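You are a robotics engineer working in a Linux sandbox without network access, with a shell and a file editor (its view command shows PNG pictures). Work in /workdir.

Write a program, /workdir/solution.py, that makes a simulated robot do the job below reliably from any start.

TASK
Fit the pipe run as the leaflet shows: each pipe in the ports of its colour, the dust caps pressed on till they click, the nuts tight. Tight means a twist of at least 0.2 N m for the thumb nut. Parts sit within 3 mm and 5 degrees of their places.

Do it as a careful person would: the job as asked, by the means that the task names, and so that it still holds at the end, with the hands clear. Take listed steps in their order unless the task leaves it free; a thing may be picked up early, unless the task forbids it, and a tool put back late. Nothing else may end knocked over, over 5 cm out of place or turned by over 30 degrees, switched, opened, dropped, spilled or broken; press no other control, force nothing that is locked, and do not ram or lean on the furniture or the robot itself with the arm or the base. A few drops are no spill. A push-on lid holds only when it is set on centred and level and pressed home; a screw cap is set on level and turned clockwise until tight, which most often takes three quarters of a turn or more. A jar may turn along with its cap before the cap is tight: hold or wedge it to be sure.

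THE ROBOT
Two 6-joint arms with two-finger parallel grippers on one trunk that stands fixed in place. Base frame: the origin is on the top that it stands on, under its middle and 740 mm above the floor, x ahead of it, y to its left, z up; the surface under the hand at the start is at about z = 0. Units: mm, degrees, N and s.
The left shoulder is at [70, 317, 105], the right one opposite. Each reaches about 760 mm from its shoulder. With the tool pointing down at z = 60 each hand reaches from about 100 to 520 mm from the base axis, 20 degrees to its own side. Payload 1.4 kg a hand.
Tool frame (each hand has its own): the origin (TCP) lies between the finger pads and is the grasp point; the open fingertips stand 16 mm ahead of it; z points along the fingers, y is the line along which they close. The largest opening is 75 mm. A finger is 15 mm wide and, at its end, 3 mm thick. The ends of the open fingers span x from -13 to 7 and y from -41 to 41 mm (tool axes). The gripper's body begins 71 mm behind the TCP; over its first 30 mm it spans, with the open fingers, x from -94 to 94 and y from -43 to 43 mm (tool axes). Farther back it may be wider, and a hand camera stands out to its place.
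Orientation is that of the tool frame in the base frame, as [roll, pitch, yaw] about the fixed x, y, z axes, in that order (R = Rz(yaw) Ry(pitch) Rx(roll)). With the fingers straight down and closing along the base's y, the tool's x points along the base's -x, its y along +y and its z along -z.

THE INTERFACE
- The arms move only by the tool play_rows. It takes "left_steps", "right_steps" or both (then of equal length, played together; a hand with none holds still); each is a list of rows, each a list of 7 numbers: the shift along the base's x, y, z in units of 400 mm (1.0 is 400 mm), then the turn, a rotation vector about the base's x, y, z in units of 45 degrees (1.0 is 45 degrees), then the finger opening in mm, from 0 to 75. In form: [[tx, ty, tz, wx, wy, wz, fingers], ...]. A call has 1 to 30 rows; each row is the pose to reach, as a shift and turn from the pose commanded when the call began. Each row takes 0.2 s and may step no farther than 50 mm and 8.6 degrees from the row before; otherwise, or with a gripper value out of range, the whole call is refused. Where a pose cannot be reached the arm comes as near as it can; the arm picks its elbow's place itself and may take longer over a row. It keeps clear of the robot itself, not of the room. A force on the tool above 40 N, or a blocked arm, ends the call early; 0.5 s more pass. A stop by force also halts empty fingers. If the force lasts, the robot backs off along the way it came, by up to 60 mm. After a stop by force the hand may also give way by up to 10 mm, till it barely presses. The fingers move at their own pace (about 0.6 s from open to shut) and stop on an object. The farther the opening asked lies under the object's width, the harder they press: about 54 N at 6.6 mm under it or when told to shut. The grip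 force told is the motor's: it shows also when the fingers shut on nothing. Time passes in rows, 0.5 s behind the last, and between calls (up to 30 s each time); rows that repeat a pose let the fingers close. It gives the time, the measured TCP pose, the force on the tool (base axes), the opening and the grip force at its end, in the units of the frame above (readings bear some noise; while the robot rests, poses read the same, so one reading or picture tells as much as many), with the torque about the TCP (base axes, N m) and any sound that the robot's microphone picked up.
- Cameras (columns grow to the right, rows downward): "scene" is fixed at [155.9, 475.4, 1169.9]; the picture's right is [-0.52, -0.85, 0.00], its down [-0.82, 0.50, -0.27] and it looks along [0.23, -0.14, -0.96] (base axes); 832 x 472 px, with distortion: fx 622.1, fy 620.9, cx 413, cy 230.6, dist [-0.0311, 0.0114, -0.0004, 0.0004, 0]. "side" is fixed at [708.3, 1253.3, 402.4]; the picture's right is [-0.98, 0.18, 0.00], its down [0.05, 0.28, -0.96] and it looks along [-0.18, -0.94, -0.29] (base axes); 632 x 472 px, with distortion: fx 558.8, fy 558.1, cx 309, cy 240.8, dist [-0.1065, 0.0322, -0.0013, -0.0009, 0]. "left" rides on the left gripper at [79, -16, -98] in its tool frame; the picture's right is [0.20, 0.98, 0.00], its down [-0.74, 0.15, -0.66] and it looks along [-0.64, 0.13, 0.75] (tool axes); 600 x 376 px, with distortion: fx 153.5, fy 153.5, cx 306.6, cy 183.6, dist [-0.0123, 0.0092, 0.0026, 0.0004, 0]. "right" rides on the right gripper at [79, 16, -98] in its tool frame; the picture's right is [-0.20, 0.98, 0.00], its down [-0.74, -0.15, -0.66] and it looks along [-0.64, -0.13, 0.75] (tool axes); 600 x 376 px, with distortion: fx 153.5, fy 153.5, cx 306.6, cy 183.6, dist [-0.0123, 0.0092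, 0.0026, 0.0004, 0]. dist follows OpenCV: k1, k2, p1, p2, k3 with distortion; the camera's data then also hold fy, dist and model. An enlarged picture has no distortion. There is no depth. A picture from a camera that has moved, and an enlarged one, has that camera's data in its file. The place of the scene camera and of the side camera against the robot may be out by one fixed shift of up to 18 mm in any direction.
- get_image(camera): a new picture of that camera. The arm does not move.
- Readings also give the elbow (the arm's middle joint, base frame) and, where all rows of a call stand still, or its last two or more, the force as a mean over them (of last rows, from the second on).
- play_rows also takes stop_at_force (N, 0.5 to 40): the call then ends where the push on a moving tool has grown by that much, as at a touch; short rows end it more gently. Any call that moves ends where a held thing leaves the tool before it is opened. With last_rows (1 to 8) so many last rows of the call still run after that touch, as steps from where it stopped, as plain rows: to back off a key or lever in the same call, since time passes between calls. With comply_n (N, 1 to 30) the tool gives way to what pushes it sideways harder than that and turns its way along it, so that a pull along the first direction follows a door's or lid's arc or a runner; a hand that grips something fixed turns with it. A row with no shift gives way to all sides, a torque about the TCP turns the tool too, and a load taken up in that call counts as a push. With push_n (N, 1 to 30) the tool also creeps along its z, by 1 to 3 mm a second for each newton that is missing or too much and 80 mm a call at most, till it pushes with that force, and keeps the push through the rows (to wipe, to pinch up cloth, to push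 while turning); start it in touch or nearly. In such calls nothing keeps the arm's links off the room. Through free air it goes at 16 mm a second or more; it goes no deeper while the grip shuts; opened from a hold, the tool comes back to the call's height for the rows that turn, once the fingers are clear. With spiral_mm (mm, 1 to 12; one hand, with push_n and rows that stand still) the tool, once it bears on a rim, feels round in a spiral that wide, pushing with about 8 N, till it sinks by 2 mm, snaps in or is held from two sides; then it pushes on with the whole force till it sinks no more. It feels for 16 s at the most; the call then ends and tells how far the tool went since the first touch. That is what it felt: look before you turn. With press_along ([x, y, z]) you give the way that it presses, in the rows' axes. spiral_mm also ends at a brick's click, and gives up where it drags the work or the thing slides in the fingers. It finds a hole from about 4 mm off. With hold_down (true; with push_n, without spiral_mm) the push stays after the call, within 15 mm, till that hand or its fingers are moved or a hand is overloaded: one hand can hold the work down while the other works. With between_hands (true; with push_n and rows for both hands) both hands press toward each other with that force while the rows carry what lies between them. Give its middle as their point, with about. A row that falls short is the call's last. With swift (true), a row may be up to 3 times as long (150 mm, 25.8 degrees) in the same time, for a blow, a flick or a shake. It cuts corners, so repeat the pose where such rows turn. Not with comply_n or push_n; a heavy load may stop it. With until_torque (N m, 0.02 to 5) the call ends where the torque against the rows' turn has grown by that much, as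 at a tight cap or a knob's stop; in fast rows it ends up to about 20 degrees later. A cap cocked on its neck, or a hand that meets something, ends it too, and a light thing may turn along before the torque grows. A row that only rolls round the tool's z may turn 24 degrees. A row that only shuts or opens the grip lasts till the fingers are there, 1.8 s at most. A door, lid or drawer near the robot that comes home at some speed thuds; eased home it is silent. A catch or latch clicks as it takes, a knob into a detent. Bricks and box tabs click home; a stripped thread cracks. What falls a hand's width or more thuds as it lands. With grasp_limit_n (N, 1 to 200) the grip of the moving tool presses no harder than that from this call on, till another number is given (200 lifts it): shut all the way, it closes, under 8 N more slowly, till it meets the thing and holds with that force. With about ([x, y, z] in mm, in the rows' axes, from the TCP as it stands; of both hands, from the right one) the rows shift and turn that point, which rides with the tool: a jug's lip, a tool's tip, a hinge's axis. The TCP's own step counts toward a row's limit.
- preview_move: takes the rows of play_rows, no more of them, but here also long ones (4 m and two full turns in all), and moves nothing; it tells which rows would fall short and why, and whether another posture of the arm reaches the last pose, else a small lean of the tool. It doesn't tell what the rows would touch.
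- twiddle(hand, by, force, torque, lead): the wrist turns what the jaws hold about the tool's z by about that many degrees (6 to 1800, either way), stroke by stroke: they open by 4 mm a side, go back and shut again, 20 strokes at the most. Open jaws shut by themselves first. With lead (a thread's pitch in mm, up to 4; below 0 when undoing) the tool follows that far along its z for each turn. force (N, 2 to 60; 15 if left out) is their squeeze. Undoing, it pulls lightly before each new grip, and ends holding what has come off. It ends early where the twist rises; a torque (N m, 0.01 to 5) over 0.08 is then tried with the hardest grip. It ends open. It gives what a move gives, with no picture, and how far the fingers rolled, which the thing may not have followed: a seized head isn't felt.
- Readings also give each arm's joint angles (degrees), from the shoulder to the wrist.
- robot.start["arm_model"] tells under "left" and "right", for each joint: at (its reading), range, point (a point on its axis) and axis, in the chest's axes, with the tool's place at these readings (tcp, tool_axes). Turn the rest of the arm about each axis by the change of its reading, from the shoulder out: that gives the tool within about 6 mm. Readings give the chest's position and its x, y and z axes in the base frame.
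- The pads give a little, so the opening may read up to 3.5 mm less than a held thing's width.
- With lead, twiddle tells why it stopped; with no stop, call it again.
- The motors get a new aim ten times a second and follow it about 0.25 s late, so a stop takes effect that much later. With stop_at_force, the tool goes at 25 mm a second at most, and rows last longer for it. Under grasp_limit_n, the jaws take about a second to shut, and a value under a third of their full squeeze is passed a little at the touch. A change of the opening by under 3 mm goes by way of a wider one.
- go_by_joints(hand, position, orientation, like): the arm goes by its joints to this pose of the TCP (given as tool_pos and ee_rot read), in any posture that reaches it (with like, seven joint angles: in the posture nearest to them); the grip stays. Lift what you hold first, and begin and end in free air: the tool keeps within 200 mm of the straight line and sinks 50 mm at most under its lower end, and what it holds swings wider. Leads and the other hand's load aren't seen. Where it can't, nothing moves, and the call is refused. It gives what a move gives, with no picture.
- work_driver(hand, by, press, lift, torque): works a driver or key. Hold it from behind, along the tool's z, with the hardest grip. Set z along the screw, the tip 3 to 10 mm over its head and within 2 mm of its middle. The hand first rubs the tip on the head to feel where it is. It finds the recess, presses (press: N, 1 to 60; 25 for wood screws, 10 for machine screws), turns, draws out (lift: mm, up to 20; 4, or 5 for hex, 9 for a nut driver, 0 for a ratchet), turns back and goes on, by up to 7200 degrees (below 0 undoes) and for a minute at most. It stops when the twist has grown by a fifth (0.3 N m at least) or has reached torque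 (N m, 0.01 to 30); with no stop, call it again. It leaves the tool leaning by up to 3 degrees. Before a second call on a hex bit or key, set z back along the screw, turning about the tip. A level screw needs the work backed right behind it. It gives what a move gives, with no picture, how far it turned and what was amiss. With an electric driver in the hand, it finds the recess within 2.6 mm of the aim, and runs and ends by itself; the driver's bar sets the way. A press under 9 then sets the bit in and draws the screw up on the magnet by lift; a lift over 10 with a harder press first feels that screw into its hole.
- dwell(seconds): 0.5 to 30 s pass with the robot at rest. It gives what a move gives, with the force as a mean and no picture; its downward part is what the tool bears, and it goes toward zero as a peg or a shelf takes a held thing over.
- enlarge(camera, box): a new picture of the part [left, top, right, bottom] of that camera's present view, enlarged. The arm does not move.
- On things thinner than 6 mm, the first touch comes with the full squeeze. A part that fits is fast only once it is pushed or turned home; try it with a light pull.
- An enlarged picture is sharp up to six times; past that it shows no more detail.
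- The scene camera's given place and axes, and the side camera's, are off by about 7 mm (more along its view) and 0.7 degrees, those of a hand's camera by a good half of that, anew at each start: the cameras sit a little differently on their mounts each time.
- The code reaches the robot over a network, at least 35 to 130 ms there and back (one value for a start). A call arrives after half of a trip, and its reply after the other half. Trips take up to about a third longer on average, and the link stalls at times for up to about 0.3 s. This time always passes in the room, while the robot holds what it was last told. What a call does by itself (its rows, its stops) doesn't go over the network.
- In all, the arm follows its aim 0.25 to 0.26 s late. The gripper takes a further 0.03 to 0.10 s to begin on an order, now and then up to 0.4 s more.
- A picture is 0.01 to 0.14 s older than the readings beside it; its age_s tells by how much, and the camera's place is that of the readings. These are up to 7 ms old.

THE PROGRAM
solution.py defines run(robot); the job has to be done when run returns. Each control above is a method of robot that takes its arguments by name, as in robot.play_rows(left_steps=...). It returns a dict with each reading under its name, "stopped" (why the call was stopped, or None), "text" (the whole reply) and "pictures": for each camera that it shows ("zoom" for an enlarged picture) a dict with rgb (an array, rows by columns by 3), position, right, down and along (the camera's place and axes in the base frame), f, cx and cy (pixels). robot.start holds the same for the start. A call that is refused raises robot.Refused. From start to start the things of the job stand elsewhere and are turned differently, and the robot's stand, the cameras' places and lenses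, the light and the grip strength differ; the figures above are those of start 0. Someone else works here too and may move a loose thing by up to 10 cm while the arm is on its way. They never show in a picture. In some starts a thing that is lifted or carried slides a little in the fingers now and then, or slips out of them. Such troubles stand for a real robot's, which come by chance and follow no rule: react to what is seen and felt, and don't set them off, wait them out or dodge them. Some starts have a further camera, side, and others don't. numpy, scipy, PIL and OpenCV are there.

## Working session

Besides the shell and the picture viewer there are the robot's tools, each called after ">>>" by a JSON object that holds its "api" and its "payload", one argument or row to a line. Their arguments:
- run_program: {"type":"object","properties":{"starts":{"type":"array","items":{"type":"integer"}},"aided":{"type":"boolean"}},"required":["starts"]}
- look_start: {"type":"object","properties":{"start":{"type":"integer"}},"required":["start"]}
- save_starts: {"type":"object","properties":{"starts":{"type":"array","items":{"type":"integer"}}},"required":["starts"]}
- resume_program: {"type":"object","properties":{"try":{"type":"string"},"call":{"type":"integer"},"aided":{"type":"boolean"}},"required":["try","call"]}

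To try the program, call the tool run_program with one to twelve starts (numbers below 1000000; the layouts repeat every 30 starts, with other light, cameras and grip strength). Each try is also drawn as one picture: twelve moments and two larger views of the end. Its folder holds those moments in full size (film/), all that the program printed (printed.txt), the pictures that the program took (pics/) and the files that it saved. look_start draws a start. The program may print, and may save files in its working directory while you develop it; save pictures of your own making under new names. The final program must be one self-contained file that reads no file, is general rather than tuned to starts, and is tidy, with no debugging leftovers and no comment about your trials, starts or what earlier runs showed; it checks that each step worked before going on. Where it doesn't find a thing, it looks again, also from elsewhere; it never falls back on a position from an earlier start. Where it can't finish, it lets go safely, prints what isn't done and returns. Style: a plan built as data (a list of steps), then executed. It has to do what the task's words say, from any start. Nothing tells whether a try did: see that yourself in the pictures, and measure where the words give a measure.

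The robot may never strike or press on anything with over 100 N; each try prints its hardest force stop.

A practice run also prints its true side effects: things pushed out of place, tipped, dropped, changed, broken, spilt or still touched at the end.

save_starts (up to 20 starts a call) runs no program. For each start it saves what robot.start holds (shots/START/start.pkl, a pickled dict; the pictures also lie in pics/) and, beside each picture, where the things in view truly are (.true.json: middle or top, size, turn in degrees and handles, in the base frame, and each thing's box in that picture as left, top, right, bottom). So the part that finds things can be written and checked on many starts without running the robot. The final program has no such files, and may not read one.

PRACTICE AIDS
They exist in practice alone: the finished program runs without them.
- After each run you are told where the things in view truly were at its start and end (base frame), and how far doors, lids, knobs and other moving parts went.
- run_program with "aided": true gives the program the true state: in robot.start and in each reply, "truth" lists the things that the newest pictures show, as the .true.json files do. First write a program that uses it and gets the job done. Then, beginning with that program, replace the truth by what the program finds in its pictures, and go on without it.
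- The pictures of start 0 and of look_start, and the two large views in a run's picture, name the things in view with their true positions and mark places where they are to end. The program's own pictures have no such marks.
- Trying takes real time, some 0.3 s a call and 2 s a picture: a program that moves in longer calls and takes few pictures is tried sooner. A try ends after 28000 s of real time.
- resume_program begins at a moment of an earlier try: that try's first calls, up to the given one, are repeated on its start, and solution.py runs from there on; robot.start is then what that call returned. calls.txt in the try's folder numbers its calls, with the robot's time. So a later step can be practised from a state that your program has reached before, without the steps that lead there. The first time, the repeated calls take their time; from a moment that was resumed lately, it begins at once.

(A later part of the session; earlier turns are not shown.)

```bash
cd /workdir && ls -la . src && cat build.py && cat src/a_geom.py
```

```text
.:
total 728
drwxr-xr-x  8 agent agent   4096 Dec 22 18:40 .
drwxr-xr-x 22 root  root    4096 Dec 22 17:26 ..
-rw-r--r--  1 agent agent    381 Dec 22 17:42 build.py
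-rw-r--r--  1 agent agent 280640 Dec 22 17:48 cal.pkl
-rw-r--r--  1 agent agent  39608 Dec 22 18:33 cal2_0.pkl
-rw-r--r--  1 agent agent  58968 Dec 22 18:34 cal2_11.pkl
-rw-r--r--  1 agent agent  58868 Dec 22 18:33 cal2_13.pkl
-rw-r--r--  1 agent agent  58828 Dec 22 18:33 cal2_18.pkl
-rw-r--r--  1 agent agent  58828 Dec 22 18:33 cal2_2.pkl
-rw-r--r--  1 agent agent   8384 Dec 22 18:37 cams.pkl
-rw-r--r--  1 agent agent   2146 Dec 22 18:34 dev.py
-rw-r--r--  1 agent agent   1812 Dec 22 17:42 e2.py
-rw-r--r--  1 agent agent   1724 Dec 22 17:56 e3.py
-rw-r--r--  1 agent agent   2447 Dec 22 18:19 e4.py
-rw-r--r--  1 agent agent    647 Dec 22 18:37 finger.pkl
-rw-r--r--  1 agent agent   4806 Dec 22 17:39 geo0.py
-rw-r--r--  1 agent agent   2044 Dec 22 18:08 mock.py
-rw-r--r--  1 agent agent    915 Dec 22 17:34 mont.py
drwxr-xr-x  2 agent agent   4096 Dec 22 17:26 pics
drwxr-xr-x 21 agent agent   4096 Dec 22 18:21 runs
drwxr-xr-x 22 agent agent   4096 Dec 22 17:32 shots
-rw-r--r--  1 agent agent  32177 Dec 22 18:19 solution.py
drwxr-xr-x  2 agent agent   4096 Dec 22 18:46 src
drwxr-xr-x  3 agent agent   4096 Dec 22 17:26 start0
-rw-r--r--  1 agent agent    583 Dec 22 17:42 t1.py
-rw-r--r--  1 agent agent    961 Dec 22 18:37 t10.py
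-rw-r--r--  1 agent agent    775 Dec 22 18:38 t11.py
-rw-r--r--  1 agent agent   1883 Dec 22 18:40 t12.py
-rw-r--r--  1 agent agent   1027 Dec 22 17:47 t2.py
-rw-r--r--  1 agent agent    517 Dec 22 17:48 t3.py
-rw-r--r--  1 agent agent   2264 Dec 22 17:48 t4.py
-rw-r--r--  1 agent agent   2821 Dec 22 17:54 t5.py
-rw-r--r--  1 agent agent   1483 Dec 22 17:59 t6.py
-rw-r--r--  1 agent agent   2422 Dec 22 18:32 t7.py
-rw-r--r--  1 agent agent   1695 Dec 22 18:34 t8.py
-rw-r--r--  1 agent agent   2874 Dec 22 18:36 t9.py
-rw-r--r--  1 agent agent    309 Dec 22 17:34 truth.py
drwxr-xr-x  2 agent agent   4096 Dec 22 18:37 v

src:
total 72
drwxr-xr-x 2 agent agent  4096 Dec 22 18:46 .
drwxr-xr-x 8 agent agent  4096 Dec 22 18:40 ..
-rw-r--r-- 1 agent agent  5254 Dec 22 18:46 a_geom.py
-rw-r--r-- 1 agent agent 19748 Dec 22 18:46 b_vision.py
-rw-r--r-- 1 agent agent 11337 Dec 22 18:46 c_models.py
-rw-r--r-- 1 agent agent  5351 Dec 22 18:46 d_world.py
-rw-r--r-- 1 agent agent  5771 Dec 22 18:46 e_space.py
-rw-r--r-- 1 agent agent  7711 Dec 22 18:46 f_arm.py
import sys,glob
# python3 build.py [experiment.py]: library + experiment (or the real run) -> solution.py
src=''.join(open(f).read() for f in sorted(glob.glob('/workdir/src/[a-y]_*.py')))
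src+=open(sys.argv[1] if len(sys.argv)>1 else '/workdir/src/z_run.py').read()
open('/workdir/solution.py','w').write(src);compile(src,'solution.py','exec');print(len(src.splitlines()),'lines')
import numpy as np
import cv2
from scipy import ndimage
from scipy.sparse.csgraph import dijkstra
from scipy.spatial import ConvexHull
from scipy.spatial.transform import Rotation

UP = np.array([0.0, 0.0, 1.0])


# ---------------------------------------------------------------- geometry

def unit(v):
    v = np.asarray(v, float)
    return v / np.maximum(np.linalg.norm(v, axis=-1, keepdims=True), 1e-9)


def turn(vector):
    """Rotation matrix of a rotation vector in degrees."""
    return cv2.Rodrigues(np.radians(np.asarray(vector, float)))[0]


def turn_of(R):
    """Rotation vector of a rotation matrix, in degrees."""
    return Rotation.from_matrix(R).as_rotvec(degrees=True)


def pose(p=(0, 0, 0), R=None):
    T = np.eye(4)
    T[:3, 3] = p
    if R is not None:
        T[:3, :3] = R
    return T


def flat_pose(x, y, z, yaw):
    return pose((x, y, z), turn((0, 0, yaw)))


def inv(T):
    return pose(-T[:3, :3].T @ T[:3, 3], T[:3, :3].T)


def place(T, points):
    return np.asarray(points, float) @ T[:3, :3].T + T[:3, 3]


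def nudge(d):
    """The pose of a small shift (mm) and turn (degrees)."""
    return pose(d[:3], turn(d[3:6]))


def nudge_of(T):
    return np.r_[T[:3, 3], turn_of(T[:3, :3])]


def shifted(T, by):
    """The pose moved in the frame that it is given in."""
    return pose(by) @ T


def yaw_of(T):
    return np.degrees(np.arctan2(T[1, 0], T[0, 0]))


def tilt_of(T):
    return np.degrees(np.arccos(np.clip(T[2, 2], -1, 1)))


def wrap(angle, period=360.0):
    return (angle + period / 2) % period - period / 2


# ---------------------------------------------------------------- the arms' kinematics

SIDE = {"left": 1.0, "right": -1.0}
UPPER_ARM, FOREARM, FOREARM_BEND, WRIST_LINK = 264.0, 252.24, 13.76, 74.0
SHOULDER_OUT, SHOULDER_UP = 20.0, 105.0
TCP_FROM_WRIST = np.array([44.0, 0.0, 166.3])
TOOL_DOWN = np.diag([-1.0, 1.0, -1.0])
JOINT_LOW = np.array([-148.0, -88.0, 2.0, -88.0, -88.0, -118.0])
JOINT_HIGH = np.array([148.0, 118.0, 175.0, 88.0, 88.0, 118.0])


def arm_foot(hand):
    return np.array([60.0, 300.0 * SIDE[hand], 0.0])


def joints_of(hand, reading):
    """Six joint angles with the same sense for both arms."""
    a, s = reading, -SIDE[hand]
    return np.array([s * a[0], a[1], a[3], a[4], s * (90.0 - a[5]), -s * a[6]])


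def chain(hand, q):
    """The tool's pose, and each joint's place and axis."""
    R = turn((0, 0, q[0]))
    side = R[:, 1]
    shoulder = arm_foot(hand) + R @ (SHOULDER_OUT, 0.0, SHOULDER_UP)
    elbow = shoulder + R @ turn((0, q[1], 0)) @ (0.0, 0.0, UPPER_ARM)
    knuckle = elbow + R @ turn((0, q[1] + q[2] - FOREARM_BEND, 0)) @ (0.0, 0.0, FOREARM)
    R = R @ turn((0, q[1] + q[2] + q[3] - 180.0, 0))
    wrist = knuckle - WRIST_LINK * R[:, 2]
    swing = R[:, 0]
    R = R @ turn((q[4], 0, 0))
    roll = R[:, 2]
    R = R @ turn((0, 0, q[5])) @ TOOL_DOWN
    places = np.array([arm_foot(hand), shoulder, elbow, knuckle, wrist, wrist])
    return pose(wrist + R @ TCP_FROM_WRIST, R), places, np.array([UP, side, side, side, swing, roll])


def forward(hand, q):
    return chain(hand, q)[0]


def inverse(hand, T):
    """Joint angles for one tool pose or a stack of them, elbow up; not a number where the arm is too short."""
    R = T[..., :3, :3] @ TOOL_DOWN
    w = T[..., :3, 3] - T[..., :3, :3] @ TCP_FROM_WRIST - arm_foot(hand)
    base = np.arctan2(w[..., 1], w[..., 0])
    c, s = np.cos(base)[..., None], np.sin(base)[..., None]
    ahead, side = c * R[..., 0, :] + s * R[..., 1, :], c * R[..., 1, :] - s * R[..., 0, :]
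    swing, roll = np.arcsin(np.clip(-side[..., 2], -1, 1)), np.arctan2(side[..., 0], side[..., 1])
    pitch = np.arctan2(ahead[..., 2], R[..., 2, 2])
    out = np.hypot(w[..., 0], w[..., 1]) + WRIST_LINK * np.sin(pitch) - SHOULDER_OUT
    up = w[..., 2] + WRIST_LINK * np.cos(pitch) - SHOULDER_UP
    cosine = (out ** 2 + up ** 2 - UPPER_ARM ** 2 - FOREARM ** 2) / (2 * UPPER_ARM * FOREARM)
    bend = np.arccos(np.where(np.abs(cosine) > 1, np.nan, cosine))
    lean = np.arctan2(out, up) - np.arctan2(FOREARM * np.sin(bend), UPPER_ARM + FOREARM * cosine)
    elbow = bend + np.radians(FOREARM_BEND)
    return np.degrees(np.stack([base, lean, elbow, pitch + np.pi - lean - elbow, swing, roll], -1))


def joint_room(q):
    """Degrees left to the nearest limit, a straight elbow or a wrist swung right over; -99 where out of reach."""
    return np.nan_to_num(np.minimum(q - JOINT_LOW - (0, 0, 20, 0, 10, 0), JOINT_HIGH - q - (0, 0, 0, 0, 10, 0)).min(-1), nan=-99)


def weight_torques(q):
    """About what the arm's own weight loads each joint with, in N m."""
    lean, forearm = np.radians(q[..., 1]), np.radians(q[..., 1] + q[..., 2] - FOREARM_BEND)
    pitch, swing = np.radians(q[..., 1] + q[..., 2] + q[..., 3] - 180), np.radians(q[..., 4])
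    wrist = -(1.0 + 0.6 * np.cos(swing)) * np.sin(pitch)
    elbow = wrist + 5.1 * np.sin(forearm)
    return np.stack([0 * lean, elbow + 7.9 * np.sin(lean), elbow, wrist, -0.6 * np.sin(swing) * np.cos(pitch), 0 * lean], -1)


def jacobian(hand, q):
    """Shift (mm) and turn (degrees) of the tool, in base axes, for one degree of each joint."""
    T, places, axes = chain(hand, q)
    return np.vstack([np.radians(np.cross(axes, T[:3, 3] - places)).T, axes.T])
```

```bash
cd /workdir && cat src/b_vision.py src/c_models.py
```

```text
# ---------------------------------------------------------------- pictures

TABLE_RGB = np.array([196.0, 154.0, 112.0])


def colour_features(rgb):
    """Lightness and two opponent colours, in which contrast depends little on the light."""
    root = np.log(np.asarray(rgb, np.float32) + np.float32(25.0))
    r, g, b = root[..., 0], root[..., 1], root[..., 2]
    return np.stack([(r + g + b) / 3, 1.5 * (r - g), 1.2 * ((r + g) / 2 - b)], -1).astype(np.float32)


class Picture:
    def __init__(self, data):
        self.rgb = np.asarray(data["rgb"])
        self.size = np.array(self.rgb.shape[1::-1])
        self.focal = np.array([data["f"], data.get("fy", data["f"])])
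        self.centre = np.array([data["cx"], data["cy"]]) - 0.5
        self.dist = np.asarray(data.get("dist", np.zeros(5)), float)
        axes = np.array([data["right"], data["down"], data["along"]]).T
        self.given = pose(data["position"], Rotation.from_matrix(axes).as_matrix())
        self.features = colour_features(self.rgb)
        self.slopes = {}

    def pixels(self, points):
        """Pixels of points in the camera's frame; far outside for those out of view."""
        depth = points[..., 2]
        x, y = points[..., 0] / np.maximum(depth, 1e-3), points[..., 1] / np.maximum(depth, 1e-3)
        r2 = x * x + y * y
        if self.dist.any():
            k1, k2, p1, p2, k3 = self.dist
            s = np.minimum(r2, 7.0)
            gain = 1 + s * (k1 + s * (k2 + s * k3))
            x, y = x * gain + 2 * p1 * x * y + p2 * (s + 2 * x * x), y * gain + p1 * (s + 2 * y * y) + 2 * p2 * x * y
        uv = np.stack([x, y], -1) * self.focal + self.centre
        return np.where(((depth > 1) & (r2 < 9))[..., None], uv, -1e4)

    def rays(self, uv):
        K = np.array([[self.focal[0], 0, self.centre[0]], [0, self.focal[1], self.centre[1]], [0, 0, 1]])
        xy = cv2.undistortPoints(np.asarray(uv, float).reshape(-1, 1, 2), K, self.dist).reshape(-1, 2)
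        return np.c_[xy, np.ones(len(xy))]

    def inside(self, uv, margin=2.0):
        return ((uv >= margin) & (uv <= self.size - 1 - margin)).all(-1)

    def likeness(self, colour, gain):
        """How nearly each pixel has this colour, once the gain has taken out the light's cast."""
        wanted = colour_features(colour)
        chroma = 0.05 + 0.22 * np.linalg.norm(wanted[1:])
        off = (colour_features(self.rgb * gain) - wanted) / np.float32([0.27, chroma, chroma])
        return np.exp(-0.25 * (off ** 2).sum(-1) ** 2)

    def white_gain(self):
        """The gain that gives the bench's wood its usual colour, or None where too little of it shows."""
        rgb = self.rgb[::4, ::4].reshape(-1, 3) + 1.0
        warm, deep = rgb[:, 0] / rgb[:, 1], rgb[:, 1] / rgb[:, 2]
        wood = (warm > 1.12) & (warm < 1.48) & (deep > 1.18) & (deep < 1.7) & (rgb[:, 0] > 90)
        return TABLE_RGB / np.median(rgb[wood], 0) if wood.mean() > 0.12 else None

    def uncovered(self, camera, scene):
        """A mask of the pixels on which none of a list of (solids, pose) shows."""
        mask = np.ones(self.rgb.shape[:2], np.float32)
        for solids, T in scene:
            view = inv(camera) @ T
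            for solid in solids:
                uv = self.pixels(place(view, solid.outline(inv(view)[:3, 3])[0]))
                uv = uv[uv[:, 0] > -9e3]
                if len(uv) > 2:
                    cv2.fillConvexPoly(mask, cv2.convexHull(uv.round().astype(np.int32)), 0)
        return cv2.erode(mask, np.ones((3, 3)))

    def slope(self, blur):
        """Gradients of the features, scaled so that a sharp step reads as its height."""
        blur = 1.2 * 1.5 ** round(np.log(max(blur, 1.2) / 1.2) / np.log(1.5))
        if blur not in self.slopes:
            soft = cv2.GaussianBlur(self.features, (0, 0), blur)
            gain = 2.5 * np.hypot(blur, 1.0) / 8
            self.slopes[blur] = [cv2.Sobel(soft, cv2.CV_32F, a, 1 - a, scale=gain) for a in (1, 0)]
        return self.slopes[blur]


def sample(image, uv):
    """The image's values at an array of pixels that has two leading axes."""
    uv = uv.astype(np.float32)
    return cv2.remap(image, uv[..., 0], uv[..., 1], cv2.INTER_LINEAR, borderMode=cv2.BORDER_CONSTANT)


# ---------------------------------------------------------------- solids

class Solid:
    """A convex piece of one colour. Its edges count in a fit by their trust, which may vary along them."""

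    def __init__(self, colour, trust):
        self.colour = colour
        self.trust = trust if callable(trust) else lambda points: np.full(len(points), float(trust))


class Hull(Solid):
    def __init__(self, corners, colour=None, trust=0.0):
        super().__init__(colour, trust)
        self.corners = np.asarray(corners, float)
        hull = ConvexHull(self.corners)
        self.planes = np.unique(hull.equations.round(6), axis=0)
        self.middle = self.corners.mean(0)
        self.reach = np.linalg.norm(self.corners - self.middle, axis=1).max()
        on = np.abs(self.corners @ self.planes[:, :3].T + self.planes[:, 3]) < 1e-3
        points, tangents = [], []
        for i, j in zip(*np.nonzero(np.triu(on.astype(int) @ on.T >= 2, 1))):
            a, b = self.corners[i], self.corners[j]
            count = max(int(np.linalg.norm(b - a) / 1.5), 1)
            points.append(a + np.outer((np.arange(count) + 0.5) / count, b - a))
            tangents.append(np.tile(unit(b - a), (count, 1)))
        self.edges = np.vstack(points), np.vstack(tangents)

    def outline(self, eye):
        return self.edges

    def hit(self, eye, rays):
        """How far along each ray it is met, and the normal there."""
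        speed = rays @ self.planes[:, :3].T
        with np.errstate(divide="ignore", invalid="ignore"):
            t = -(self.planes[:, :3] @ eye + self.planes[:, 3]) / speed
        entry = np.where(speed < 0, t, -np.inf)
        near, far = entry.max(1), np.where(speed >= 0, t, np.inf).min(1)
        return np.where((near < far) & (near > 0), near, np.inf), self.planes[entry.argmax(1), :3]

    def bounds(self):
        """Pose, half sizes and roundness of the box or cylinder that stands for it as an obstacle."""
        low, high = self.corners.min(0), self.corners.max(0)
        return pose((low + high) / 2), (high - low) / 2, False


def box(xs, ys, zs, colour=None, trust=0.0):
    return Hull([(x, y, z) for x in xs for y in ys for z in zs], colour, trust)


class Rod(Solid):
    """A cylinder from a to b. Only the listed ends (0 for a, 1 for b) show a rim."""

    def __init__(self, a, b, radius, colour=None, trust=0.0, rims=(0, 1)):
        super().__init__(colour, trust)
        self.a, self.b, self.radius, self.rims = np.asarray(a, float), np.asarray(b, float), radius, rims
        self.length, self.axis = np.linalg.norm(self.b - self.a), unit(self.b - self.a)
        self.middle, self.reach = (self.a + self.b) / 2, np.hypot(radius, self.length / 2)

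    def outline(self, eye):
        away = eye - self.a - self.axis * ((eye - self.a) @ self.axis) + 1e-6
        u = unit(away)
        v = np.cross(self.axis, u)
        angle = np.linspace(0, 2 * np.pi, int(max(24, 6 * self.radius)), endpoint=False)[:, None]
        points = [(self.a, self.b)[end] + self.radius * (u * np.cos(angle) + v * np.sin(angle)) for end in self.rims]
        tangents = [v * np.cos(angle) - u * np.sin(angle) for _ in self.rims]
        cosine = min(self.radius / np.linalg.norm(away), 1.0)
        along = self.a + np.outer(np.arange(0.75, self.length - 0.5, 1.0), self.axis)
        for sign in (-1, 1):
            points.append(along + self.radius * (u * cosine + sign * v * np.sqrt(1 - cosine ** 2)))
            tangents.append(np.tile(self.axis, (len(along), 1)))
        return np.vstack(points), np.vstack(tangents)

    def hit(self, eye, rays):
        start, speed = (eye - self.a) @ self.axis, rays @ self.axis
        o, d = eye - self.a - start * self.axis, rays - np.outer(speed, self.axis)
        a, b = (d * d).sum(1) + 1e-12, d @ o
        square = b * b - a * (o @ o - self.radius ** 2)
        root = np.sqrt(np.maximum(square, 0))
        ends = (np.array([[0.0], [self.length]]) - start) / np.where(np.abs(speed) < 1e-9, 1e-9, speed)
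        wall = (-b - root) / a
        near, far = np.maximum(wall, ends.min(0)), np.minimum((-b + root) / a, ends.max(0))
        normal = np.where((wall > ends.min(0))[:, None], (o + d * wall[:, None]) / self.radius,
                          -np.sign(speed)[:, None] * self.axis)
        return np.where((square > 0) & (near < far) & (near > 0), near, np.inf), normal

    def bounds(self):
        across = unit(np.cross(self.axis, np.eye(3)[np.abs(self.axis).argmin()]))
        axes = np.c_[across, np.cross(self.axis, across), self.axis]
        return pose(self.middle, axes), np.array([self.radius, self.radius, self.length / 2]), True


def post(x, y, low, high, radius, colour=None, trust=0.0, rims=(0, 1)):
    return Rod((x, y, low), (x, y, high), radius, colour, trust, rims)


def cast(scene, eye, rays):
    """Distance and expected features (not a number where unknown) along unit rays into a list of (solids, pose)."""
    with np.errstate(divide="ignore"):
        depth = np.where(rays[:, 2] < 0, -eye[2] / rays[:, 2], np.inf)
    rgb = np.where(np.isfinite(depth)[:, None], TABLE_RGB, np.nan)
    for solids, T in scene:
        local_eye, local_rays = place(inv(T), eye), rays @ T[:3, :3]
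        for solid in solids:
            to = solid.middle - local_eye
            near = np.nonzero(to @ to - (local_rays @ to) ** 2 < solid.reach ** 2)[0]
            if len(near):
                t, normal = solid.hit(local_eye, local_rays[near])
                first = t < depth[near]
                depth[near[first]] = t[first]
                light = 0.72 + 0.28 * (normal[first] @ T[2, :3])
                rgb[near[first]] = np.nan if solid.colour is None else np.outer(light, solid.colour)
    return depth, colour_features(rgb)


# ---------------------------------------------------------------- fitting a model to pictures

class Edges:
    """The edges of a body that one picture should show, with the contrast expected across each."""

    def __init__(self, picture, camera, solids, T, others, spacing=5.0):
        self.picture, self.view = picture, inv(camera)
        eye = camera[:3, 3]
        parts = [(s, *s.outline(place(inv(T), eye))) for s in solids]
        points, tangents = np.vstack([p[1] for p in parts]), np.vstack([p[2] for p in parts])
        trust = np.concatenate([p[0].trust(p[1]) for p in parts])
        uv = picture.pixels(place(self.view @ T, points))
        keep = (trust > 0) & picture.inside(uv, 3)
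        points, tangents, trust, uv = points[keep], tangents[keep], trust[keep], uv[keep]
        world = place(T, points)
        distance = np.linalg.norm(world - eye, axis=1)
        rays = (world - eye) / distance[:, None]
        along = unit(picture.pixels(place(self.view @ T, points + 0.05 * tangents)) - uv)
        normal = np.c_[along[:, 1], -along[:, 0]]
        across = unit(np.cross(tangents @ T[:3, :3].T, rays))
        across *= np.sign(((picture.pixels(place(self.view, world + 0.05 * across)) - uv) * normal).sum(1))[:, None]
        gap = np.maximum(0.6, 1.2 * distance / picture.focal[0])[:, None]
        scene = [(solids, T)] + list(others)
        beside = np.vstack([unit(world + k * across - eye) for k in (-0.03, 0.03, -gap, gap)])
        depth, colour = cast(scene, eye, beside)
        depth, colour = depth.reshape(4, -1), colour.reshape(4, -1, 3)
        seen = depth[:2].max(0) > distance - 0.6
        seen &= np.abs(((tangents @ T[:3, :3].T) * rays).sum(1)) < 0.97
        hidden = cast(others, eye, np.vstack([unit(world + k * across - eye) for k in (-2 * gap, 2 * gap)]))[0]
        seen &= hidden.reshape(2, -1).min(0) > distance - 12
        contrast = colour[3] - colour[2]
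        strength = np.linalg.norm(contrast, axis=1)
        seen &= ~(strength < 0.08)
        index = np.nonzero(seen)[0]
        cell = np.c_[uv[index] // spacing, np.round(2 * np.abs(normal[index, 0]))]
        index = index[np.unique(cell, axis=0, return_index=True)[1]] if len(index) else index
        self.points, self.normal, self.known = points[index], normal[index], np.isfinite(strength[index])
        self.contrast = np.nan_to_num(unit(contrast[index])).astype(np.float32)
        self.trust = trust[index] * np.where(self.known, np.clip(np.nan_to_num(strength[index]) / 0.4, 0.3, 1), 0.5)
        self.scale = picture.focal[0] / distance[index]

    def project(self, T):
        """Pixels of the edge points, and how they move with a nudge of the body in its own frame."""
        M = self.view @ T
        uv = self.picture.pixels(place(M, self.points))
        moves = [(self.picture.pixels(place(M @ step, self.points)) - uv) / 0.01 for step in SMALL_NUDGES]
        return uv, np.clip(np.stack(moves, -1), -500, 500)

    def response(self, uv, blur, rows=slice(None)):
        """How strongly the picture shows each expected edge at these pixels (edges by candidates)."""
        gx, gy = self.picture.slope(blur)
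        n = self.normal[rows, None, :].astype(np.float32)
        sx, sy = sample(gx, uv), sample(gy, uv)
        g, lateral = sx * n[..., :1] + sy * n[..., 1:], sx * n[..., 1:] - sy * n[..., :1]
        size = np.linalg.norm(g, axis=-1)
        signed = (g * self.contrast[rows, None, :]).sum(-1)
        value = np.where(self.known[rows, None], signed - 0.3 * (size - np.abs(signed)), size)
        return np.maximum(value - 0.5 * np.linalg.norm(lateral, axis=-1), 0)


SMALL_NUDGES = [nudge(0.01 * row) for row in np.eye(6)]


def firmness(response):
    return response ** 2 / (response ** 2 + 0.12 ** 2)


class Fit:
    def __init__(self, T, info, support, count):
        self.pose, self.info, self.support, self.count = T, info, support, count


def coarse_search(edges, T, root, keep):
    """The few nudges within about three sigmas at which the pictures show the edges best."""
    views = [(e, *e.project(T)) for e in edges]
    A = np.vstack([(J @ root).reshape(-1, 6) for _, _, J in views])
    _, spread, directions = np.linalg.svd(A / np.sqrt(len(A) / 2), full_matrices=False)
    step = max(1.5, spread[0] / 4, (spread[:3].prod() / 25) ** (1 / 3), spread[3] / 1.5)
    axes = [np.arange(-int(3 * s / step), int(3 * s / step) + 1) * step / s for s in spread[:3]]
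    grid = np.stack(np.meshgrid(*axes, indexing="ij"), -1)
    nudges = grid.reshape(-1, 3) @ directions[:3] @ root.T
    score, weight = np.zeros(len(nudges)), 0.0
    stride = max(1, len(A) // 500)
    for e, uv, J in views:
        rows = slice(None, None, stride)
        found = e.response(uv[rows, None, :] + np.einsum("nik,ck->nci", J[rows], nudges), 0.7 * step, rows)
        score += e.trust[rows] @ (found / (found + 0.25))
        weight += e.trust[rows].sum()
    score = score.reshape(grid.shape[:3]) / weight * (1 - 0.012 * (grid ** 2).sum(-1))
    peaks = np.nonzero((score == ndimage.maximum_filter(score, 3)).ravel() & (score.ravel() >= 0.7 * score.max()))[0]
< truncated lines 294-311 >
...p.einsum("ni,nik->nk", e.normal, J)
            precision = w / (1.0 + (0.6 * e.scale) ** 2) / max(1.0, width / 2)
            H += row.T @ (row * precision[:, None])
            b += row.T @ (precision * miss)
            support, weight = support + w.sum(), weight + e.trust.sum()
        step = np.linalg.solve(H + prior, b - prior @ nudge_of(inv(guess) @ T))
        T = T @ nudge(step)
        if width <= 1.5 and step @ H @ step < 0.05:
            break
        width = max(1.5, 0.7 * width)
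    return Fit(T, H, support / weight, weight)


def fit_body(pictures, camera, solids, guess, spread, others=(), tries=3, spacing=5.0, start=None):
    """A body's pose from pictures by one camera. spread is the guess's covariance, as a nudge in its own frame.

    With start, a pose that already lies about right in the pictures, there is no search."""
    def visible(T):
        edges = [Edges(p, camera, solids, T, others, spacing) for p in pictures]
        return [e for e in edges if len(e.points) > 3]

    def merit(fit):
        off = nudge_of(inv(guess) @ fit.pose)
        return fit.support * min(1.0, fit.count / 15) - 0.004 * off @ prior @ off

    edges, prior = visible(guess if start is None else start), np.linalg.inv(spread)
    if not edges:
        return Fit(guess, np.zeros((6, 6)), 0.0, 0.0)
    if start is not None:
        return refine(edges, start, guess, prior, 3.0)
    starts, step = coarse_search(edges, guess, np.linalg.cholesky(spread), tries)
    fits = []
    for first in starts:
        fit = refine(edges, guess @ nudge(first), guess, prior, 1.5 * step)
        again = visible(fit.pose)
        fits.append(refine(again, fit.pose, guess, prior, 2.0) if again else fit)
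    return max(fits, key=merit)


def spread_of(*sigmas):
    return np.diag(np.square(np.asarray(sigmas, float)))


def carry_over(T):
    """Turns a nudge in the frame T into the same motion as a nudge in the frame that T is given in."""
    R, (x, y, z) = T[:3, :3], np.radians(T[:3, 3])
    return np.block([[R, np.array([[0, -z, y], [z, 0, -x], [-y, x, 0]]) @ R], [np.zeros((3, 3)), R]])


# ---------------------------------------------------------------- finding a coloured shape on the bench

def match_pattern(picture, camera, shows, kind, count):
    """Up to count level poses at which the kind's colour shows within its outline and not around it, best first."""
    inner, outer, step = kind.inner, kind.outer, kind.grain
    ticks = np.arange(-720.0, 720.0, step)
    x, y = np.meshgrid(ticks + camera[0, 3], ticks + camera[1, 3])
    plan = sample(shows, picture.pixels(place(inv(camera), np.stack([x, y, 0 * x + kind.sight], -1))))
    seeds = np.argwhere(cv2.dilate(plan, np.ones((5, 5)))[::2, ::2] > 0.5)[:, ::-1] * 2.0
    if not len(seeds):
        return []
    seeds = seeds[::1 + len(seeds) // 8000]
    yaws = np.arange(0.0, 180.0, 180.0 if kind.round else 4.0)
    plan, scores = cv2.blur(plan, (2, 2)), []
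    for yaw in yaws:
        R = turn((0, 0, yaw))[:2, :2] / step
        within, around = (sample(plan, seeds[:, None] + 0.5 + points @ R.T).mean(1) for points in (inner, outer))
        scores.append(within - 0.8 * around)
    best, score, found = np.argmax(scores, 0), np.max(scores, 0), []
    while len(found) < count and score.max() > 0.3:
        k = score.argmax()
        T = flat_pose(*(seeds[k] * step + ticks[0] + camera[:2, 3]), kind.sight, yaws[best[k]])
        found.append(T)
        offset = np.abs((seeds - seeds[k]) * step @ T[:2, :2])
        score[(offset < np.abs(outer).max(0)).all(1)] = 0
    return found


# ---------------------------------------------------------------- what the things look like

RGB = {"red": (176, 60, 54), "yellow": (215, 178, 52), "blue": (61, 86, 152), "green": (58, 126, 70),
       "purple": (117, 69, 136), "grey": (122, 120, 119), "plate": (138, 151, 83), "dark": (50, 50, 50),
       "black": (56, 55, 55), "brown": (142, 92, 61), "cream": (216, 205, 178), "cap": (172, 50, 46),
       "nut": (166, 162, 158), "brass": (130, 92, 40), "finger": (55, 53, 50), "tray": (203, 197, 186),
       "paper": (225, 218, 200)}

PLATE_TOP, PORT_TOP, PORT_FLOOR, NIPPLE_TOP, PEDESTAL_TOP, STUD_TOP = 12.0, 33.0, 18.0, 45.3, 39.0, 106.5
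PORTS = {"red": (105.0, -30.0), "yellow": (105.0, 0.0), "blue": (105.0, 30.0),
         "green": (148.0, -15.0), "purple": (148.0, 15.0)}
NIPPLE, STUD = (148.0, 61.0), (45.0, 56.0)
BLOCK_HEIGHT = {"black": 18.0, "brown": 24.0, "cream": 16.0}
LOWER_GROOVES, UPPER_GROOVES = (-30.0, 0.0, 30.0), (-15.0, 15.0)
GROOVES = {"black": ((), LOWER_GROOVES), "brown": (LOWER_GROOVES, UPPER_GROOVES), "cream": (UPPER_GROOVES, ())}
PIPE_RADIUS, BEND = 6.0, 18.0


def base_solids():
    solids = [box((-180, 180), (-95, 95), (0, PLATE_TOP), RGB["plate"], lambda p: 0.5 * (p[:, 2] > 11.9))]
    for end in (-1, 1):
        solids.append(box((end * 88, end * 168), (-78, 78), (PLATE_TOP, PORT_TOP), RGB["grey"],
                          lambda p: 1.0 * (p[:, 2] > PLATE_TOP + 0.1)))
        solids.append(box((end * 34, end * 56), (-68, 68), (PLATE_TOP, PEDESTAL_TOP), RGB["plate"],
                          lambda p: 0.5 * (p[:, 2] > PLATE_TOP + 0.1)))
        for colour, (x, y) in PORTS.items():
            solids.append(post(end * x, y, PORT_TOP, PORT_TOP + 0.3, 12.0, RGB[colour], 2.0, rims=(1,)))
            solids.append(post(end * x, y, PORT_TOP, PORT_TOP + 0.35, 6.8, RGB["dark"], 1.0, rims=(1,)))
        for side in (-1, 1):
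            solids.append(post(end * NIPPLE[0], side * NIPPLE[1], PORT_TOP, NIPPLE_TOP, 6.0, RGB["brass"],
                               lambda p: 0.7 * (p[:, 2] < NIPPLE_TOP - 3), (0,)))
            solids.append(post(end * STUD[0], side * STUD[1], PEDESTAL_TOP, STUD_TOP, 4.0, None, 0.5, ()))
    return solids


def block_solids(colour):
    """The long side runs along x, with the origin in the middle of the underside."""
    height = BLOCK_HEIGHT[colour]

    def trust(p):
        grooved = np.zeros(len(p), bool)
        for level, grooves in zip((0.0, height), GROOVES[colour]):
            for x in grooves:
                grooved |= (np.abs(p[:, 0] - x) < 7) & (np.abs(p[:, 2] - level) < 0.1)
        return np.where(grooved, 0.0, np.where(p[:, 2] < 0.1, 0.6, 1.0))
    holes = [post(x, 0, height - 1, height + 0.05, 4.6, 0.45 * np.array(RGB[colour]), 1.5, (1,)) for x in (-STUD[1], STUD[1])]
    return [box((-68, 68), (-11, 11), (0, height), RGB[colour], trust)] + holes


def pipe_height(colour):
    return 39.0 if PORTS[colour][0] < 120 else 63.0


def pipe_bands(colour):
    half = PORTS[colour][0]
    return np.array([(-half + 21, -half + 45), (-25, 25), (half - 45, half - 21)])


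def pipe_solids(colour):
    """The bar runs along x, with the origin in the middle of its axis and the legs below."""
    half, height = PORTS[colour][0], pipe_height(colour)
    marks = np.r_[BEND - half, pipe_bands(colour).ravel(), half - BEND]
    solids = []
    for k in range(7):
        band = k % 2 == 1
        solids.append(Rod((marks[k], 0, 0), (marks[k + 1], 0, 0), PIPE_RADIUS + 0.2 * band,
                          RGB[colour] if band else None, 1.5 if band else 0.8, (0, 1) if band else ()))
    for end in (-1, 1):
        arc = [(end * (half - BEND + BEND * np.sin(a)), 0, BEND * (np.cos(a) - 1)) for a in np.linspace(0, np.pi / 2, 5)]
        solids += [Rod(a, b, PIPE_RADIUS, None, 0.8, ()) for a, b in zip(arc, arc[1:])]
        solids.append(post(end * half, 0, -height, -BEND, PIPE_RADIUS, None, 1.2, (0,)))
    return solids


def cap_solids():
    return [post(0, 0, 0, 18, 9.0, RGB["cap"], 1.0)]


def nut_solids():
    return [post(0, 0, 6, 20, 13.0, RGB["nut"], 1.0), post(0, 0, 0, 6, 8.0, RGB["nut"]),
            post(0, 0, 19, 20.05, 4.0, RGB["dark"], 2.0, (1,))]


# Cuts through a finger: tool z, x of its back edge, and y of its inner and outer face beyond half the opening.
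FINGER = np.array([(16.0, -4.4, 0.0, 2.75), (14.0, -6.4, 0.0, 3.1), (-11.2, -29.6, 0.7, 7.45),
                   (-46.0, -57.4, 3.1, 22.0), (-58.0, -94.0, 3.5, 28.0)])
FINGER_FRONT = 7.0


def gripper_solids(opening):
    """The fingers and the gripper's body in the tool's frame."""
    solids = [box((-94, 12), (-55, 55), (-90, -58), RGB["finger"]), post(-44, 0, -170, -90, 34, RGB["finger"])]
    for side in (-1, 1):
        for cuts in (FINGER[:3], FINGER[2:4], FINGER[3:]):
            corners = [(x, side * (y + opening / 2), z) for z, back, *faces in cuts for x in (back, FINGER_FRONT) for y in faces]
            solids.append(Hull(corners, RGB["finger"], lambda p: 1.0 * (p[:, 2] > 0) + 0.5 * (p[:, 2] > -10) + 0.3 * (p[:, 2] > -35)))
    return solids


def gripper_balls(hand, opening):
    """Balls (x, y, z, radius) on the fingers, the gripper's body and its camera, in the tool's frame."""
    balls = []
    for z in np.r_[16:-12:-4, -12:-59:-7.5]:
        back, inner, outer = (np.interp(-z, -FINGER[:, 0], FINGER[:, k]) for k in (1, 2, 3))
        cut = [(x, outer) for x in np.linspace(back, FINGER_FRONT, 2 + int((FINGER_FRONT - back) / 7))]
        cut += [(back, inner), (FINGER_FRONT, inner)]
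        balls += [(x, side * (y + opening / 2), z, 0.5 + max(0.0, -z) / 25) for x, y in cut for side in (-1, 1)]
    wide = max(50.0, opening / 2 + 24)
    balls += [(x, y, -68, 10) for x in np.linspace(-88, 6, 9) for y in np.linspace(-wide, wide, 9)]
    balls += [(-44, 0, z, 52) for z in (-112, -140)] + [(x, -16 * SIDE[hand], -116, 12) for x in (15, 35, 55)]
    return np.array(balls + [(86, -17 * SIDE[hand], -106, 26)], float)


def camera_mount(hand):
    s = SIDE[hand]
    axes = np.array([[0.203 * s, -0.7385, -0.6431], [0.9792, 0.153 * s, 0.1332 * s], [0.0, -0.6567, 0.7541]])
    return pose((78.7, -16.3 * s, -98.4), Rotation.from_matrix(axes).as_matrix())


def lattice(xs, ys):
    return np.array([(x, y) for x in xs for y in ys], float)


def ring(radius, count=12):
    angles = np.linspace(0, 2 * np.pi, count, endpoint=False)
    return radius * np.c_[np.cos(angles), np.sin(angles)]


def grip(x, z, lean=0.0, roll=0.0, pad=9.0):
    """The tool's pose with this point of a part between its pads, leaning about the closing line and the part's x."""
    return pose((x, 0, z), turn((roll, 0, 0)) @ turn((0, lean, 0)) @ TOOL_DOWN) @ pose((0, 0, -pad))


class Kind:
    """A sort of thing: its solids, the pattern by which it is spotted from above, and how it may be held.

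    The pattern is seen at the height sight: the colour shows at the points inner and not at the points outer.
    stand is the height of its origin when it stands upright. tips are the points that lead the way into its seat."""

    def __init__(self, name, solids, colour=None, inner=(), outer=(), sight=0.0, grain=2.5,
                 stand=0.0, width=0.0, tips=(), grips=(), balls=()):
        self.name, self.solids, self.colour = name, solids, colour
        self.inner, self.outer, self.sight, self.grain = inner, outer, sight, grain
        self.stand, self.width, self.tips, self.balls = stand, width, np.array(tips, float), np.array(balls, float)
        self.round = len(tips) == 1
        self.turns = np.array([flat_pose(0, 0, 0, a) for a in range(0, 360, 10 if self.round else 180)])
        self.grips, self.grip_costs = np.array([g for g, _ in grips]), np.array([cost for _, cost in grips])


def low_grips(tips_up, places, leans):
    """Grips on a part that lies on the bench, with the fingertips this far above its underside."""
    grips = []
    for lean in leans:
        corners = place(grip(0, 0, lean), [(FINGER_FRONT, 0, 16), (FINGER[0, 1], 0, 16)])
        grips += [(grip(x, tips_up - corners[:, 2].min(), lean), abs(lean) / 8 + abs(x) / 20) for x in places]
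    return grips


def cap_kind():
    return Kind("dust cap", cap_solids(), RGB["cap"], np.vstack([ring(2, 4), ring(5, 6)]), ring(24), 10.0, width=18.0,
                tips=[(0, 0, 0)], grips=low_grips(4.5, [0], range(-32, 41, 8)), balls=[(0, 0, 9, 12)])


def nut_kind():
    return Kind("thumb nut", nut_solids(), RGB["nut"], ring(9), ring(29), 17.0, width=26.0,
                tips=[(0, 0, 0)], grips=low_grips(5.0, [0], range(-32, 41, 8)), balls=[(0, 0, 12, 15)])


def block_kind(colour):
    height, along = BLOCK_HEIGHT[colour], np.linspace(-60, 60, 13)
    outer = np.vstack([lattice(along, (-27, 27)), lattice((-84, 84), (-6, -3, 0, 3, 6))])
    balls = [(x, y, z, 3) for x in np.linspace(-65, 65, 12) for y in (-8, 8) for z in (3, height - 3)]
    grips = low_grips(7.0 if height > 20 else 4.0, (0, -16, 16, 32), range(-24, 41, 8))
    return Kind(colour + " block", block_solids(colour), RGB[colour], lattice(along, (-5, 5)), outer, 0.6 * height,
                width=22.0, tips=[(-STUD[1], 0, 0), (STUD[1], 0, 0)], grips=grips, balls=balls)


def pipe_kind(colour):
    half, height = PORTS[colour][0], pipe_height(colour)
    bands = np.concatenate([np.linspace(a + 4, b - 4, 6) for a, b in pipe_bands(colour)])
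    outer = np.vstack([lattice(bands, (-16, 16)), lattice((-42, -36, 36, 42), (-1, 0, 1))])
    balls = [(x, 0, 0, 7) for x in np.linspace(-half + 8, half - 8, 25)]
    balls += [(x, 0, z, 7) for x in (-half, half) for z in np.linspace(7 - height, -10, 6)]
    places = (-21, -8, 8, -72) if half < 120 else (-78, -92, -21, -108)
    grips = [(grip(x, 0, lean, roll, 7.0), k + abs(lean) / 10 + abs(roll) / 12) for k, x in enumerate(places)
             for lean in range(-20, 41, 10) for roll in range(-80, 81, 10)]
    return Kind(colour + " pipe", pipe_solids(colour), RGB[colour], lattice(bands, (0,)), outer, height + 3, stand=height,
                width=2 * PIPE_RADIUS, tips=[(-half, 0, -height), (half, 0, -height)], grips=grips, balls=balls)


KINDS = {"cap": cap_kind(), "nut": nut_kind(), **{c: block_kind(c) for c in BLOCK_HEIGHT}, **{c: pipe_kind(c) for c in PORTS}}
FIXTURE = Kind("base plate", base_solids(), RGB["plate"],
               np.vstack([lattice((-70, -20, 0, 20, 70), (-75, -40, 0, 40, 75)), lattice((-165, -130, 130, 165), (-87, 87))]),
               np.vstack([lattice((-135, 135), (-45, 0, 45)), lattice((-140, -50, 50, 140), (-122, 122)), lattice((-205, 205), (-50, 50))]),
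               PLATE_TOP + 4, 5.0)

# The workplace as it is laid out around the base plate, whose y points to the leaflet and the wall behind it.
TRAY = Kind("tray", [box((-92.5, 92.5), (-162, 162), (0, 16), RGB["tray"], lambda p: 1.0 * (p[:, 2] > 0.1))])
LEAFLET = Kind("leaflet", [box((-210, 210), (0, 3), (0, 297), RGB["paper"], 1.0), box((-205, 205), (4, 120), (40, 285))])
ROOM = Kind("room", [box((-1500, 1500), (392, 500), (0, 1200)), box((-1500, 1500), (365, 400), (380, 1200)),
                     box((740, 1400), (-110, 400), (0, 70)), box((870, 1400), (175, 400), (0, 280)),
                     box((-1400, -700), (-200, 400), (0, 110))])
TRAY_PLACE, LEAFLET_PLACE = pose((-315, 35, 0)), pose((0, 182, 5), turn((-30.5, 0, 0)))
BENCH_AREA = lattice(np.arange(-580, 721, 20), np.arange(-320, 371, 20))
```

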